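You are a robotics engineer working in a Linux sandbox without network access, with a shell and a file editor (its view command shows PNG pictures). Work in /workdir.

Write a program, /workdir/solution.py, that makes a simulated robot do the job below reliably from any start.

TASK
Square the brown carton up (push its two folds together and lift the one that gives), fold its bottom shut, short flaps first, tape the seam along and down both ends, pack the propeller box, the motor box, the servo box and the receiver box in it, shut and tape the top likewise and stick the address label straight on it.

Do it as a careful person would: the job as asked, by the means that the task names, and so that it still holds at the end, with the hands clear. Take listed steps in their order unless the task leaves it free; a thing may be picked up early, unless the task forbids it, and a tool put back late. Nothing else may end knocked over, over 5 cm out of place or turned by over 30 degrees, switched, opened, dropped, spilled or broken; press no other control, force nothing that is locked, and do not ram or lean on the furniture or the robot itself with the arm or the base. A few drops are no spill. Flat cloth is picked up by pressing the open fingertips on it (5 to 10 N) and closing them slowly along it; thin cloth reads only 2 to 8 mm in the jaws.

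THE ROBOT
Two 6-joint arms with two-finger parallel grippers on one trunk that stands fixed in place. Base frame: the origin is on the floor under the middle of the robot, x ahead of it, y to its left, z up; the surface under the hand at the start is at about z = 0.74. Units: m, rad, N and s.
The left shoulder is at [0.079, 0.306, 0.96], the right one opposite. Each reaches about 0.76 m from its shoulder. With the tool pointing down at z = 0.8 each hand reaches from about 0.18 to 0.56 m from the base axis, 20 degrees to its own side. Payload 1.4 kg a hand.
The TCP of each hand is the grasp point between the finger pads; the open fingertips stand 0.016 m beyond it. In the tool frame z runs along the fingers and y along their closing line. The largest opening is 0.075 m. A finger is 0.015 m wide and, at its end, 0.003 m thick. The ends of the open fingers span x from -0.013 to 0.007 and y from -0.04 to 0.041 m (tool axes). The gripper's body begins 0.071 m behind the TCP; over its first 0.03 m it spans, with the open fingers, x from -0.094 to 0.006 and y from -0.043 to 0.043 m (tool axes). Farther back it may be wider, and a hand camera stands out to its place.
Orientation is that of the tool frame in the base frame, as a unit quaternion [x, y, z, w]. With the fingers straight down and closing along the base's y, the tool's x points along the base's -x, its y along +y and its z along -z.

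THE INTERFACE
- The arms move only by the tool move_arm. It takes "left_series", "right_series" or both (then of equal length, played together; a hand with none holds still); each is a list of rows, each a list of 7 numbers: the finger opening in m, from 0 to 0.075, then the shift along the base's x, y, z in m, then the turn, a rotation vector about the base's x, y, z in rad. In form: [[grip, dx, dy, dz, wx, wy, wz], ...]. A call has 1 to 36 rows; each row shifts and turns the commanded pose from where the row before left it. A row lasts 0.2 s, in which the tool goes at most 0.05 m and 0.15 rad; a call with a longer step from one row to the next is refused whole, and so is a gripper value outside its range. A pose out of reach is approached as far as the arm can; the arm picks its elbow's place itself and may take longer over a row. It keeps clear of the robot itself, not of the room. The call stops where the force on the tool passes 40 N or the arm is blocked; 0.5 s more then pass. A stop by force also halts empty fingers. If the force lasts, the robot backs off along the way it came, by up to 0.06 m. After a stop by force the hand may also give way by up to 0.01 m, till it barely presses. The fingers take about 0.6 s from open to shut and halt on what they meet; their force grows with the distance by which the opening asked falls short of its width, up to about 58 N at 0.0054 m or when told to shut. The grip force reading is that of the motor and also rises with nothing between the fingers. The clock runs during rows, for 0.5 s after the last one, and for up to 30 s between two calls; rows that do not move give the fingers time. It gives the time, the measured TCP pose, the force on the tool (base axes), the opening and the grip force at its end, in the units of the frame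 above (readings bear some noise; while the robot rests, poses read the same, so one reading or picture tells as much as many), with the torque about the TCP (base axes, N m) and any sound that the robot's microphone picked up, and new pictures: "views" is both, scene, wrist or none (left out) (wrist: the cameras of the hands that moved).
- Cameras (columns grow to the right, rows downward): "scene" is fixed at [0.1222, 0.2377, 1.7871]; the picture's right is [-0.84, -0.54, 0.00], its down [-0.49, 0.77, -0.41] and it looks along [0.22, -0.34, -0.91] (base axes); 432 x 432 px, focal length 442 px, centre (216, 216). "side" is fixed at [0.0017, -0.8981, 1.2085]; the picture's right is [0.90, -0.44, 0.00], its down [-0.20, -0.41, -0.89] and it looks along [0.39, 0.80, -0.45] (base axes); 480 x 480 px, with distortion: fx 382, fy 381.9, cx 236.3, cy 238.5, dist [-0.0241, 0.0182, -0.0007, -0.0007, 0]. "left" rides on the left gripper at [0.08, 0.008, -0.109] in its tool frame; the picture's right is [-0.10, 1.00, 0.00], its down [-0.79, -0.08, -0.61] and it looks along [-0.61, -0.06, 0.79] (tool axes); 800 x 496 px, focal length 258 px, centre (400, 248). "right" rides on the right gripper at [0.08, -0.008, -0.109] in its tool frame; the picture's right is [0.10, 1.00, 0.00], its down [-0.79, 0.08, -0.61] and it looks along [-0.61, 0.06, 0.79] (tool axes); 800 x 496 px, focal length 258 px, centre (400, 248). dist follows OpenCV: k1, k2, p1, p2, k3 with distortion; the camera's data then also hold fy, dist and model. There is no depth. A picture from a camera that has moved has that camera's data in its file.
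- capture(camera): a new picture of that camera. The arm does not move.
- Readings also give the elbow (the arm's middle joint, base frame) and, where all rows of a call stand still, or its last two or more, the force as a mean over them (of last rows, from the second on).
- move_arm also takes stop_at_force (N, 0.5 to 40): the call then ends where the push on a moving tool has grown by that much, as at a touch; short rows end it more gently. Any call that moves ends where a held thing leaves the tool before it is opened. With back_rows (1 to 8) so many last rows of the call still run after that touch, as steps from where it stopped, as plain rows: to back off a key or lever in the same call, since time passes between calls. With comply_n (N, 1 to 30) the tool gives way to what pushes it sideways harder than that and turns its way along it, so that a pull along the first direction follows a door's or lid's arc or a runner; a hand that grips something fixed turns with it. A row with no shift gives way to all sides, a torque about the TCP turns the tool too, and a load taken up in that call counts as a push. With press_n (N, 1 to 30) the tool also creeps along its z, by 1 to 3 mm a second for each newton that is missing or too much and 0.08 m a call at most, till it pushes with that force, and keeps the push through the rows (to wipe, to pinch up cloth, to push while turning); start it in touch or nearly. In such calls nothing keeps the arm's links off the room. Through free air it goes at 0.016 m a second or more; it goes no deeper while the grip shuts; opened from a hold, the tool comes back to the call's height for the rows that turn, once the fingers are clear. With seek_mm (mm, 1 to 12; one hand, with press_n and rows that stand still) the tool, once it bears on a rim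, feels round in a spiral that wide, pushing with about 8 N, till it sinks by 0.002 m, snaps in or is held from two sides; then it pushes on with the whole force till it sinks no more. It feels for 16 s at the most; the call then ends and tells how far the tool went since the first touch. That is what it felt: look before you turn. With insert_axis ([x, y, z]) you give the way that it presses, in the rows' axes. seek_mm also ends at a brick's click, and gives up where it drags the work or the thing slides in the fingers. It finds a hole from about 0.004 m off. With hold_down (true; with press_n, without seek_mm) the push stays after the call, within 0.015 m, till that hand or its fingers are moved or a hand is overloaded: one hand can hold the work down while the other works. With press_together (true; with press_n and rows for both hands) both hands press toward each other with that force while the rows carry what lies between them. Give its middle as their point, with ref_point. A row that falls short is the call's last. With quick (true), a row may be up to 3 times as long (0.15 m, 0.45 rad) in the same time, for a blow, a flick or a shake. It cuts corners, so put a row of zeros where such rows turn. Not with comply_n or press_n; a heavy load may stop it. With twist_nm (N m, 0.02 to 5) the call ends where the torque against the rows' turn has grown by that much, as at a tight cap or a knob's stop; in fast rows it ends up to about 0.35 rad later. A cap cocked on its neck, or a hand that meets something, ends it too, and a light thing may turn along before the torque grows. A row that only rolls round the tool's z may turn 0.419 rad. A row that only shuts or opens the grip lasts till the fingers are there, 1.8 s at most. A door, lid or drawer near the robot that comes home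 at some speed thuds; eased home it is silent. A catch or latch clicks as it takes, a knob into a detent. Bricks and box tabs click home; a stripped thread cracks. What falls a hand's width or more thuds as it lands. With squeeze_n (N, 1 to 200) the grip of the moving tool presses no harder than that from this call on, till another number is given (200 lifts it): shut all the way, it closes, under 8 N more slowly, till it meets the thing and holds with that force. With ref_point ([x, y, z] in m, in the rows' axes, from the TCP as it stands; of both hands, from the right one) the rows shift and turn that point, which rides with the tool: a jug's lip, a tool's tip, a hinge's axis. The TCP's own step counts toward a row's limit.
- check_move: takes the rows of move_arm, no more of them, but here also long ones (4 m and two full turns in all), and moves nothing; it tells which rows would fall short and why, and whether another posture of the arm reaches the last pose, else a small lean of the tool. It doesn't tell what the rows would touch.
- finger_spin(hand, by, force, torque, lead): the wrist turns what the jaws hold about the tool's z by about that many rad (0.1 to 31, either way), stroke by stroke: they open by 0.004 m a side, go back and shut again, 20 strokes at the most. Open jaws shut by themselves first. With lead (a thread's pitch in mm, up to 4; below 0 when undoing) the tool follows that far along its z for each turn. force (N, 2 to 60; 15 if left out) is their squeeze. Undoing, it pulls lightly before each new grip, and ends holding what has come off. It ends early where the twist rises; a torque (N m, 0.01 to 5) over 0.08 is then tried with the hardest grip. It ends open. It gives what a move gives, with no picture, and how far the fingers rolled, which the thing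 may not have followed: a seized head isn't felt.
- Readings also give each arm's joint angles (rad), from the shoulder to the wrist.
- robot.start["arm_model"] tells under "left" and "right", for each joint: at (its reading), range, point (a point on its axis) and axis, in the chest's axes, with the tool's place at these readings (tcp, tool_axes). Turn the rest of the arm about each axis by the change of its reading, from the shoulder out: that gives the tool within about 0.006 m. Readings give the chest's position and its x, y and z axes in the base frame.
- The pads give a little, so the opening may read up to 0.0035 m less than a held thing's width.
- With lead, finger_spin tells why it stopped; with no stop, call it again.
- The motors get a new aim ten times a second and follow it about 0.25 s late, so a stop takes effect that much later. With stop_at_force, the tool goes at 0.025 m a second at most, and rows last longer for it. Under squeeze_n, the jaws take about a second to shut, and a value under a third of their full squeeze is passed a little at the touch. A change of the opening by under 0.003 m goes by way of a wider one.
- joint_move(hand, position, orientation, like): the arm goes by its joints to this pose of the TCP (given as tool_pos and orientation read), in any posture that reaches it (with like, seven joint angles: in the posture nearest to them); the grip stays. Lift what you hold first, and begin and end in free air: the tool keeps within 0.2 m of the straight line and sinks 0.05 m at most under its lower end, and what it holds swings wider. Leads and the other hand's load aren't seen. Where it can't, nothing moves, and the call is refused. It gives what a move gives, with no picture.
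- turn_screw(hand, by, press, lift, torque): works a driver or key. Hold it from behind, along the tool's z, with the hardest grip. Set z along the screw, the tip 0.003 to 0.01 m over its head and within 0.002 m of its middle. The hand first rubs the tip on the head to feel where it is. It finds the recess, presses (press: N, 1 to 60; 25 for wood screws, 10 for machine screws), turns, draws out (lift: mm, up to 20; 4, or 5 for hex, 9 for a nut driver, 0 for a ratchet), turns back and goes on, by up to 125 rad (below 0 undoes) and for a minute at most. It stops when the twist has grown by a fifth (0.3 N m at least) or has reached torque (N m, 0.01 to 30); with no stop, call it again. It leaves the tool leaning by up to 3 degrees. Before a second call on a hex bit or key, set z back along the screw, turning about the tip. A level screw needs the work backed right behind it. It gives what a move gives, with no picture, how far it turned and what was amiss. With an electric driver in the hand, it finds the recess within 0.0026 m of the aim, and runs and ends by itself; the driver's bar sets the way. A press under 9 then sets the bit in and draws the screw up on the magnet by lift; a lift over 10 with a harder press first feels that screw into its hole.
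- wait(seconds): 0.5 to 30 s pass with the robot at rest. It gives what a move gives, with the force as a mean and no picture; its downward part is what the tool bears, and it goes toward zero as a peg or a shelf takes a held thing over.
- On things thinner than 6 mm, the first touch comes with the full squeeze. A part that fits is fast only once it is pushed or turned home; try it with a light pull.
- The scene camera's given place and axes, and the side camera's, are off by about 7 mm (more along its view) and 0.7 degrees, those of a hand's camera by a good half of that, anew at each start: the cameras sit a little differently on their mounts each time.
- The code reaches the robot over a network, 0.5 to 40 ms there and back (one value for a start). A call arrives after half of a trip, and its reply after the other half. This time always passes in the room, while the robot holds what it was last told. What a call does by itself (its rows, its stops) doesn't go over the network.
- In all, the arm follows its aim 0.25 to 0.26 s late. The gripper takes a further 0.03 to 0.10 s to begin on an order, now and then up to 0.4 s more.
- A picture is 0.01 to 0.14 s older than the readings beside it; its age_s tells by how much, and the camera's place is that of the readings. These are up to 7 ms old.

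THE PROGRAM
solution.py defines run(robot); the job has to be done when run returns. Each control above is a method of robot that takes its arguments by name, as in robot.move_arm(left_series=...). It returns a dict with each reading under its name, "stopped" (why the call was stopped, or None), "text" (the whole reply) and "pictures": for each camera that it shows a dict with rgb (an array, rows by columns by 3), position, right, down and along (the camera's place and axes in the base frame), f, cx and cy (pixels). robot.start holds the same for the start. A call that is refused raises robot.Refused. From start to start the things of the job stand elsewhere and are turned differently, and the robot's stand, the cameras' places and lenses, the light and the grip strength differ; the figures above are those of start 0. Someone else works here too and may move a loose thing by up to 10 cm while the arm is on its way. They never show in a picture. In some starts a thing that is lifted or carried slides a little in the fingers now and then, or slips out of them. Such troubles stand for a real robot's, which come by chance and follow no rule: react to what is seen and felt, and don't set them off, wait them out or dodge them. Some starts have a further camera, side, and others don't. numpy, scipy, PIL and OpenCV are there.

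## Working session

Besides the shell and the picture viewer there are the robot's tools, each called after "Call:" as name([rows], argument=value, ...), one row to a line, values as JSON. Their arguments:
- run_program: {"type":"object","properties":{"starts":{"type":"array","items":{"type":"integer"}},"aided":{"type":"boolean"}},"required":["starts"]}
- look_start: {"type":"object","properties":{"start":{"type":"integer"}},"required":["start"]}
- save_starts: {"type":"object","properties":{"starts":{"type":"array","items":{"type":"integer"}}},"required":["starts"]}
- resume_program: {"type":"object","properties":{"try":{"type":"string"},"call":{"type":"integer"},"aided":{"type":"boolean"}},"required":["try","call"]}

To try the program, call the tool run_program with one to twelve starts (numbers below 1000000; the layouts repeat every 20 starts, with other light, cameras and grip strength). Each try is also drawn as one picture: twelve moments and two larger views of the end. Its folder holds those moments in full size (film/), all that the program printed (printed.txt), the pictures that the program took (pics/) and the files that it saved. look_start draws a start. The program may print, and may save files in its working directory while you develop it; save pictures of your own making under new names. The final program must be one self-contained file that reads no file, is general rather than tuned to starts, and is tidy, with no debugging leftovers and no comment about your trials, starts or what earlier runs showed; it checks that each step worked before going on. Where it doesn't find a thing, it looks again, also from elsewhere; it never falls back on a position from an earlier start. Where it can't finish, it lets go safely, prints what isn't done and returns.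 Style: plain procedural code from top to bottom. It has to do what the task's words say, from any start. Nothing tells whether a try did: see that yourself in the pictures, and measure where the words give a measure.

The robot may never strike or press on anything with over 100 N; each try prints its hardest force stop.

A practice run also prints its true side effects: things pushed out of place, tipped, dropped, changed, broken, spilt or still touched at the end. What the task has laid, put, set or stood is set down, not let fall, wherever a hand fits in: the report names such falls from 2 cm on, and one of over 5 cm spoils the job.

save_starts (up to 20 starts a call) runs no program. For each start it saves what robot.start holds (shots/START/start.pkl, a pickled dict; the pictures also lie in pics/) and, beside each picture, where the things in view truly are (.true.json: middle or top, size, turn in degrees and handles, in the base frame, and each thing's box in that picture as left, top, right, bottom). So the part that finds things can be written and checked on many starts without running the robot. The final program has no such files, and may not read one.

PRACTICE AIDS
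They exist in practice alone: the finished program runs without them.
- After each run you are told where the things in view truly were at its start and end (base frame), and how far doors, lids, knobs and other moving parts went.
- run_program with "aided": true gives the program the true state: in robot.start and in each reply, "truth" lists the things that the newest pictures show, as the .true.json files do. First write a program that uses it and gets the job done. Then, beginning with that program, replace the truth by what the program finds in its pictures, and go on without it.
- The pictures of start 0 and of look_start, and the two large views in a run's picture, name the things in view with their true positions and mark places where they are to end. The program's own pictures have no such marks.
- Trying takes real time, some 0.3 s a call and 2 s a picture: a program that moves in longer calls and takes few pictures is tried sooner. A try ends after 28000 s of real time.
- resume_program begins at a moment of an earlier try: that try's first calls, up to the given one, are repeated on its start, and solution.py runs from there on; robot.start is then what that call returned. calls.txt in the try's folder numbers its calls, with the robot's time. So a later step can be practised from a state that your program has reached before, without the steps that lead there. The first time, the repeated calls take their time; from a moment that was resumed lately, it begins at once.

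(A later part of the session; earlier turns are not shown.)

View /workdir/tmp/m.png

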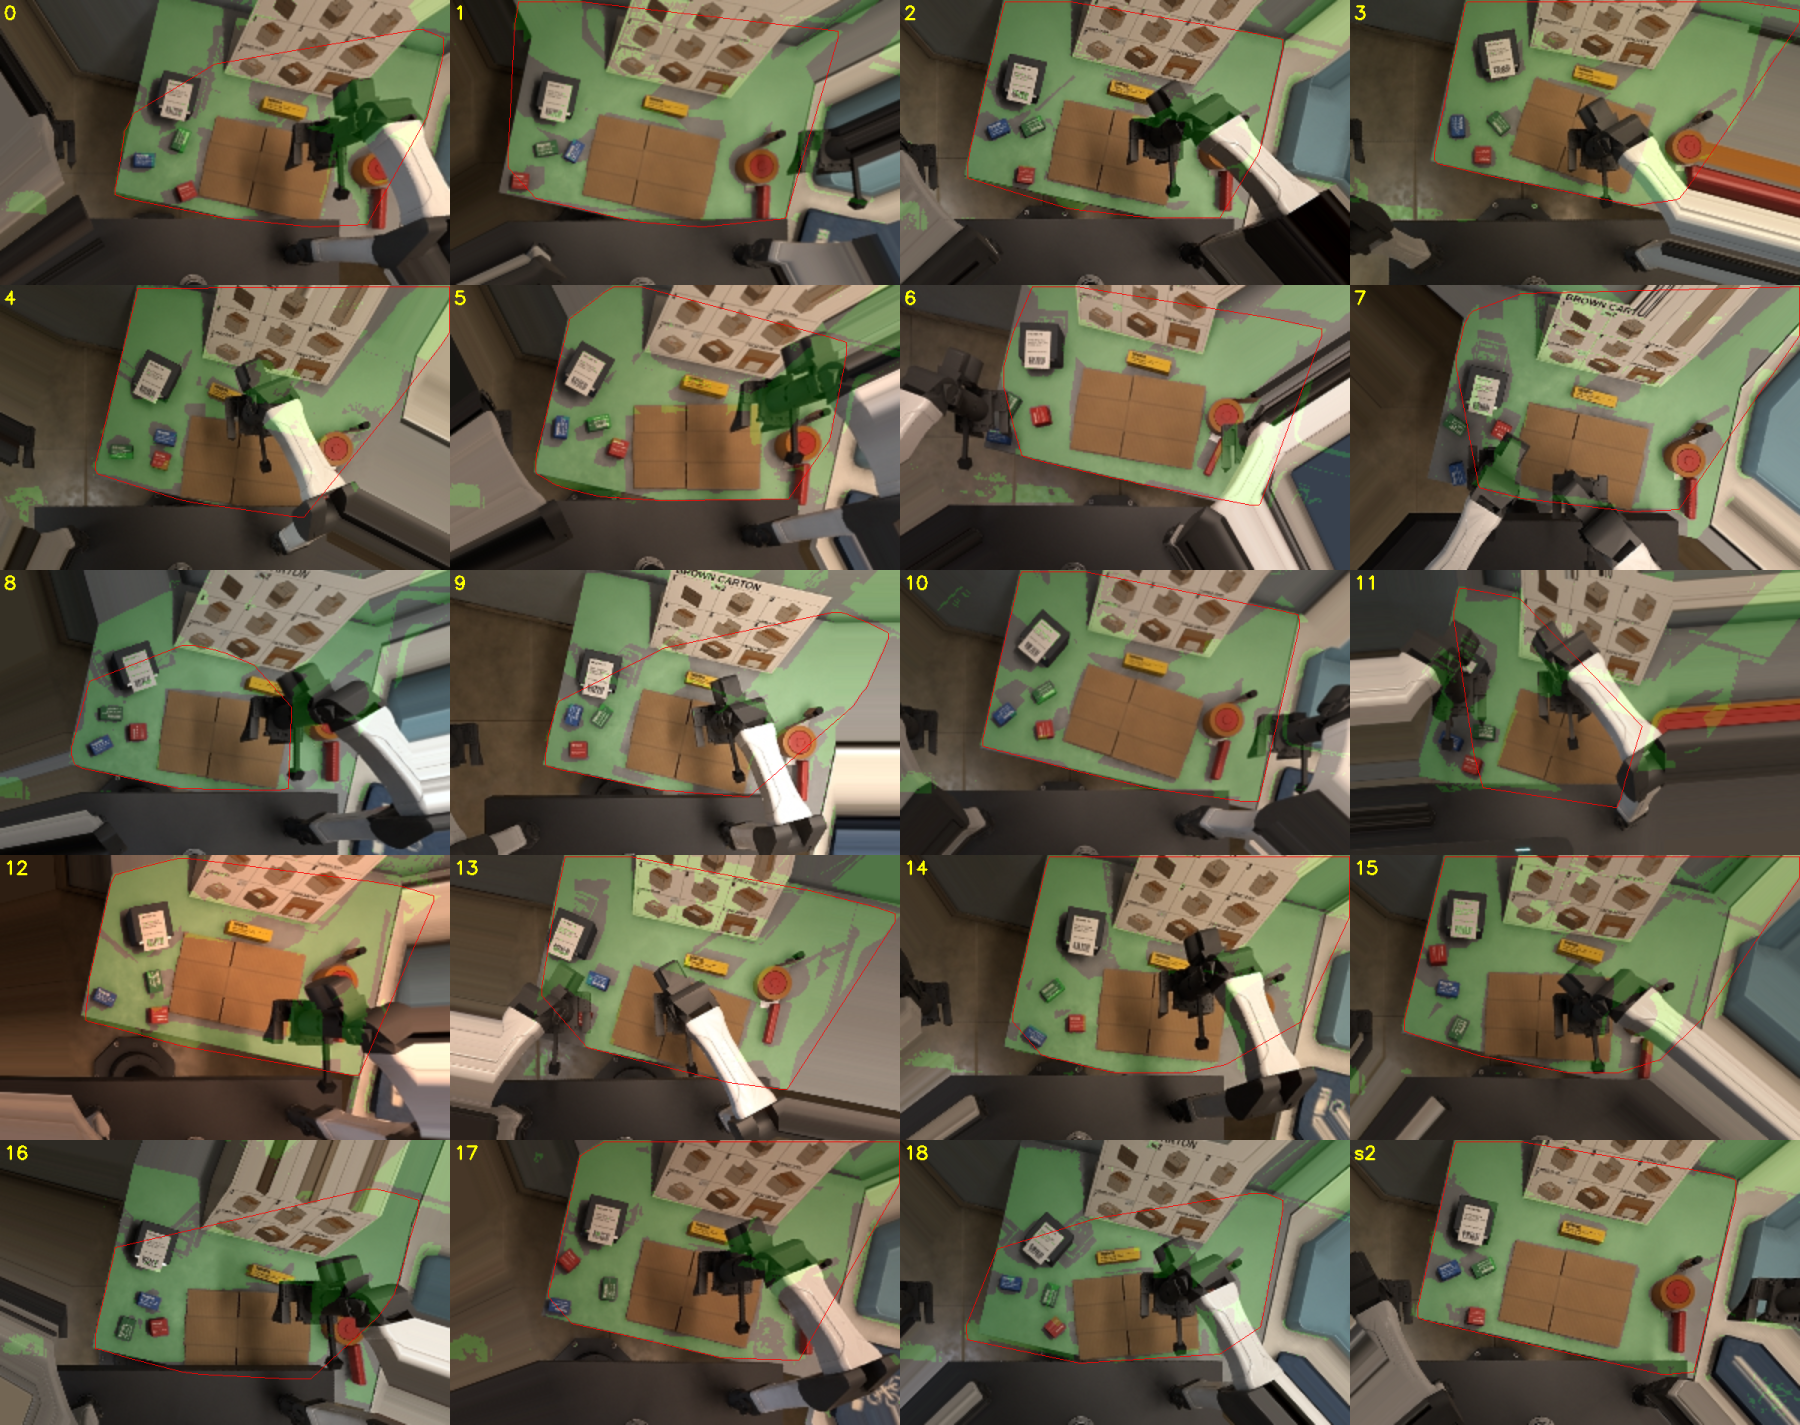

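```bash
cd /workdir; grep -h "heard" runs/062_start2/log.txt | cut -c1-200 | sed 's/.*heard/heard/' | sort | uniq -c; grep -v "^#\|pics" runs/062_start2/log.txt | cut -c1-170 | grep -v "^  " | head -50; grep -h "STOP" runs/0[56]*/log.txt | sed 's/.*STOP//' | cut -c1-100 | sort | uniq -c | head
```

```text
      8 heard': 'rip'}
      1 heard': 'rip, rip'}
      1 heard': 'rip, rip, rip'}
      1 heard': 'rip, snap, rip'}
      1 heard': 'snap'}
      1 heard': 'snap, rip'}
resumed; off by [array([0. , 0.4, 0. ]), array([0., 0., 0.])]
== MARK gun call 489 wall 19
[ -0.124   0.043 -90.    120.      0.      0.015] [-0.004 -0.146  0.045] [0.002 0.    0.   ] None [ 2. -2. -7.]
[ -0.124   0.043 -90.    120.      0.      0.004] [-0.001 -0.137  0.043] [ 0.003  0.    -0.002] None [ 3. -2. -6.]
[ -0.124   0.043 -90.    120.      8.   ] [-0.    -0.129  0.044] [ 0.003  0.    -0.002] rip [ 4. -9. -3.]
[ -0.124   0.088 -90.    120.      8.   ] [ 0.    -0.129  0.088] [ 0.003  0.    -0.002] snap, rip [ 4. -8. -7.]
[ -0.124   0.102 -90.    112.      7.   ] [ 0.003 -0.124  0.11 ] [ 0.001  0.    -0.002] rip [ 6. -8. -4.]
[ -0.124   0.108 -90.    112.      7.   ] [ 0.    -0.123  0.114] [ 0.001  0.    -0.002] None [ 4. -6. -3.]
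[ -0.124   0.114 -90.    112.      7.   ] [-0.02  -0.071  0.135] [ 0.013  0.    -0.002] None [-0.  0. -7.]
[ -0.104   0.108   0.    100.      0.      0.004] [ 0.015 -0.098  0.131] [0.004 0.    0.   ] None [ 3. -2. -3.]
[-0.1    0.108  0.    90.     9.   ] [-0.002 -0.09   0.115] [0.005 0.    0.   ] rip [ 2. -1.  5.]
[-0.07   0.108  0.    82.     9.   ] [-0.002 -0.063  0.113] [0.006 0.    0.   ] rip [ 1. -2.  7.]
[-0.04   0.108  0.    80.     9.   ] [-0.001 -0.038  0.113] [0.007 0.    0.   ] rip [ 2. -0.  7.]
== MARK on call 517 wall 90
[ 0.02   0.108  0.    60.     9.   ] [-0.003  0.016  0.111] [0.009 0.    0.   ] rip, rip, rip [ 0. -2.  4.]
[ 0.08   0.108  0.    34.     8.   ] [0.004 0.081 0.108] [0.007 0.    0.   ] rip, rip [ 0. -3.  3.]
== MARK along call 527 wall 122
[ 0.095  0.108  0.    34.     8.   ] [0.007 0.101 0.109] [ 0.002 -0.001  0.   ] rip [ 0. -3.  2.]
[ 0.115  0.108  0.    34.     7.   ] [0.006 0.126 0.109] [-0.001 -0.001  0.   ] rip [-0. -2.  0.]
[ 0.124  0.108  0.    34.     7.   ] [0.004 0.149 0.097] [-0.004 -0.001  0.   ] None [-1. -4. -4.]
[ 0.124  0.073 90.    34.     0.     0.004] [-0.004  0.143  0.069] [-0.002  0.     0.   ] None [-0. -2. -3.]
[ 0.124  0.069 90.    34.     8.   ] [-0.002  0.135  0.069] [-0.001  0.     0.003] rip [-5.  7. -3.]
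[ 0.124  0.052 90.    34.     8.   ] [0.    0.131 0.06 ] [-0.001  0.     0.003] None [-8.  8.  0.]
[ 0.124  0.035 90.    34.     8.   ] [0.001 0.131 0.044] [-0.001  0.     0.003] rip, snap, rip [-6.  8.  1.]
rip, snap, rip [-6.  8.  1.]
[ 0.124  0.035 90.    34.     0.     0.004] [-0.001  0.14   0.041] [-0.001  0.     0.003] None [ 0. -2. -2.]
[ 0.124  0.035 90.    66.     1.   ] [0.005 0.137 0.044] [-0.004  0.     0.003] None [ 0.  5. -4.]
[ 0.124  0.168 90.    70.     0.     0.06 ] [-0.     0.199  0.173] [-0.004  0.     0.003] snap [ 0.  1. -7.]
== MARK taped call 547 wall 161
== MARK gun down call 558 wall 182
spy 0.44999999999999996
      1  row 3 (right hand): passed its limit at 42 N (the readings are from after the stop)
      1  row 6 (right hand): passed its limit at 41 N (the readings are from after the stop)
      1  row 7 (left hand): passed its limit at 42 N (the readings are from after the stop)
      1  row 8 (left hand): passed its limit at 40 N (the readings are from after the stop)
      1  row 8 (left hand): the held thing left the tool
```

```bash
cd /workdir; for r in 048 049 050 051 052 053; do echo "-- $r"; grep -v "^#\|pics" runs/${r}_start2/log.txt | grep "snap\|rip" | cut -c1-130 | awk 'NR<=4 || /snap/'; done; cat dev/rect.py | head -30
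```

```text
-- 048
[ -0.124   0.17  -90.    120.      8.   ] [-0.001 -0.13   0.171] [0.008 0.    0.003] rip
[-0.104  0.19   0.    88.     9.   ] [-0.016 -0.13   0.177] [0.019 0.    0.   ] rip, rip
[ 0.124  0.125 90.    66.     1.   ] [0.005 0.118 0.13 ] [0.004 0.    0.   ] snap
-- 049
[ -0.124   0.17  -90.    120.      8.   ] [-0.    -0.131  0.17 ] [0.008 0.    0.003] rip
[ -0.124   0.19  -90.    112.      7.   ] [-0.007 -0.096  0.207] [0.012 0.    0.003] rip
[-0.07  0.19  0.   82.    9.  ] [ 0.001 -0.08   0.198] [0.004 0.    0.   ] rip
[-0.04  0.19  0.   80.    9.  ] [ 0.001 -0.052  0.198] [0.003 0.    0.   ] rip
[ 0.124  0.15  90.    26.     8.   ] [-0.02   0.082  0.194] [0.028 0.    0.   ] snap
[ 0.124  0.25  90.    70.     0.     0.06 ] [0.012 0.193 0.252] [0.002 0.    0.   ] rip, snap
-- 050
[ 0.112  0.19   0.    26.     7.   ] [0.006 0.118 0.193] [0.005 0.005 0.   ] rip
[ 0.124  0.158 90.    26.     8.   ] [-0.027  0.078  0.189] [ 0.02   0.    -0.029] rip
[ 0.124  0.122 90.    66.     1.   ] [0.042 0.033 0.168] [ 0.014  0.    -0.029] rip, rip
[ 0.124  0.25  90.    70.     0.     0.06 ] [0.016 0.192 0.223] [ 0.005  0.    -0.029] rip
-- 051
[ 0.095  0.19   0.    26.     8.   ] [0.003 0.1   0.192] [0.006 0.005 0.   ] rip
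[ 0.115  0.19   0.    26.     7.   ] [0.005 0.123 0.193] [0.003 0.005 0.   ] rip
[ 0.124  0.152 90.    26.     8.   ] [-0.002  0.128  0.154] [0.002 0.    0.002] rip
[ 0.124  0.118 90.    26.     8.   ] [-0.002  0.122  0.129] [0.005 0.    0.002] rip
[ 0.124  0.25  90.    70.     0.     0.06 ] [0.002 0.192 0.253] [-0.     0.     0.002] snap
-- 052
-- 053
"""rect.py RUN call:cam:face ... rectified faces (left,right,up) of the true carton, 2 px a mm, ticks each cm."""
import sys,pickle,glob
sys.path.insert(0,'/workdir/dev')
from devtools import *
from handle import *
d=sorted(glob.glob(f'/workdir/runs/{sys.argv[1]}*'))[0]; log={}
with open(d+'/log.pkl','rb') as f:
    while True:
        try: e=pickle.load(f); log[e[0]]=e
        except EOFError: break
out=[]
for a in sys.argv[2:]:
    n,cam,face=a.split(':'); n=int(n); _,_,_,e,s=log[n]; S.update(s)
    v=view_of(dict(e['pictures'][cam],rgb=cv2.imread(f'{d}/p{n:03d}_{cam}.png')))
    if cam in HANDS:
        r=next(log[k][3] for k in range(n,0,-1) if cam+'_tool_pos' in log[k][3]); v['T']=truly(cam,as_read(cam,r),s['error'][cam])@s['mount'][cam]
    else: v['T']=s['mount'][cam]
    C=carton_from(max((log[k][3].get('truth',[]) for k in range(n-2,n+3) if k in log),key=len))
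    F=frame(*C[:2,3],heading(C),C[2,3]+0.054)
    u,w=np.meshgrid(np.arange(-130,130,.5)/1e3,np.arange(-30,130,.5)/1e3)
    P={'left':np.dstack([-u,0*u+END,-w]),'right':np.dstack([u,0*u-END,-w]),'up':np.dstack([-(w-0.05)*1.25,-u,0*u])}[face]
    im=np.clip(sample(v['rgb'],project(v,apply(F,P))).astype(float)*(2.2 if face!='up' else 1),0,255).astype(np.uint8)
    for k in range(0,11): cv2.line(im,(170,60+20*k),(180+10*(k%5==0),60+20*k),(255,255,255))
    out.append(im)
cv2.imwrite('/workdir/tmp/m.png',np.hstack(out))
```

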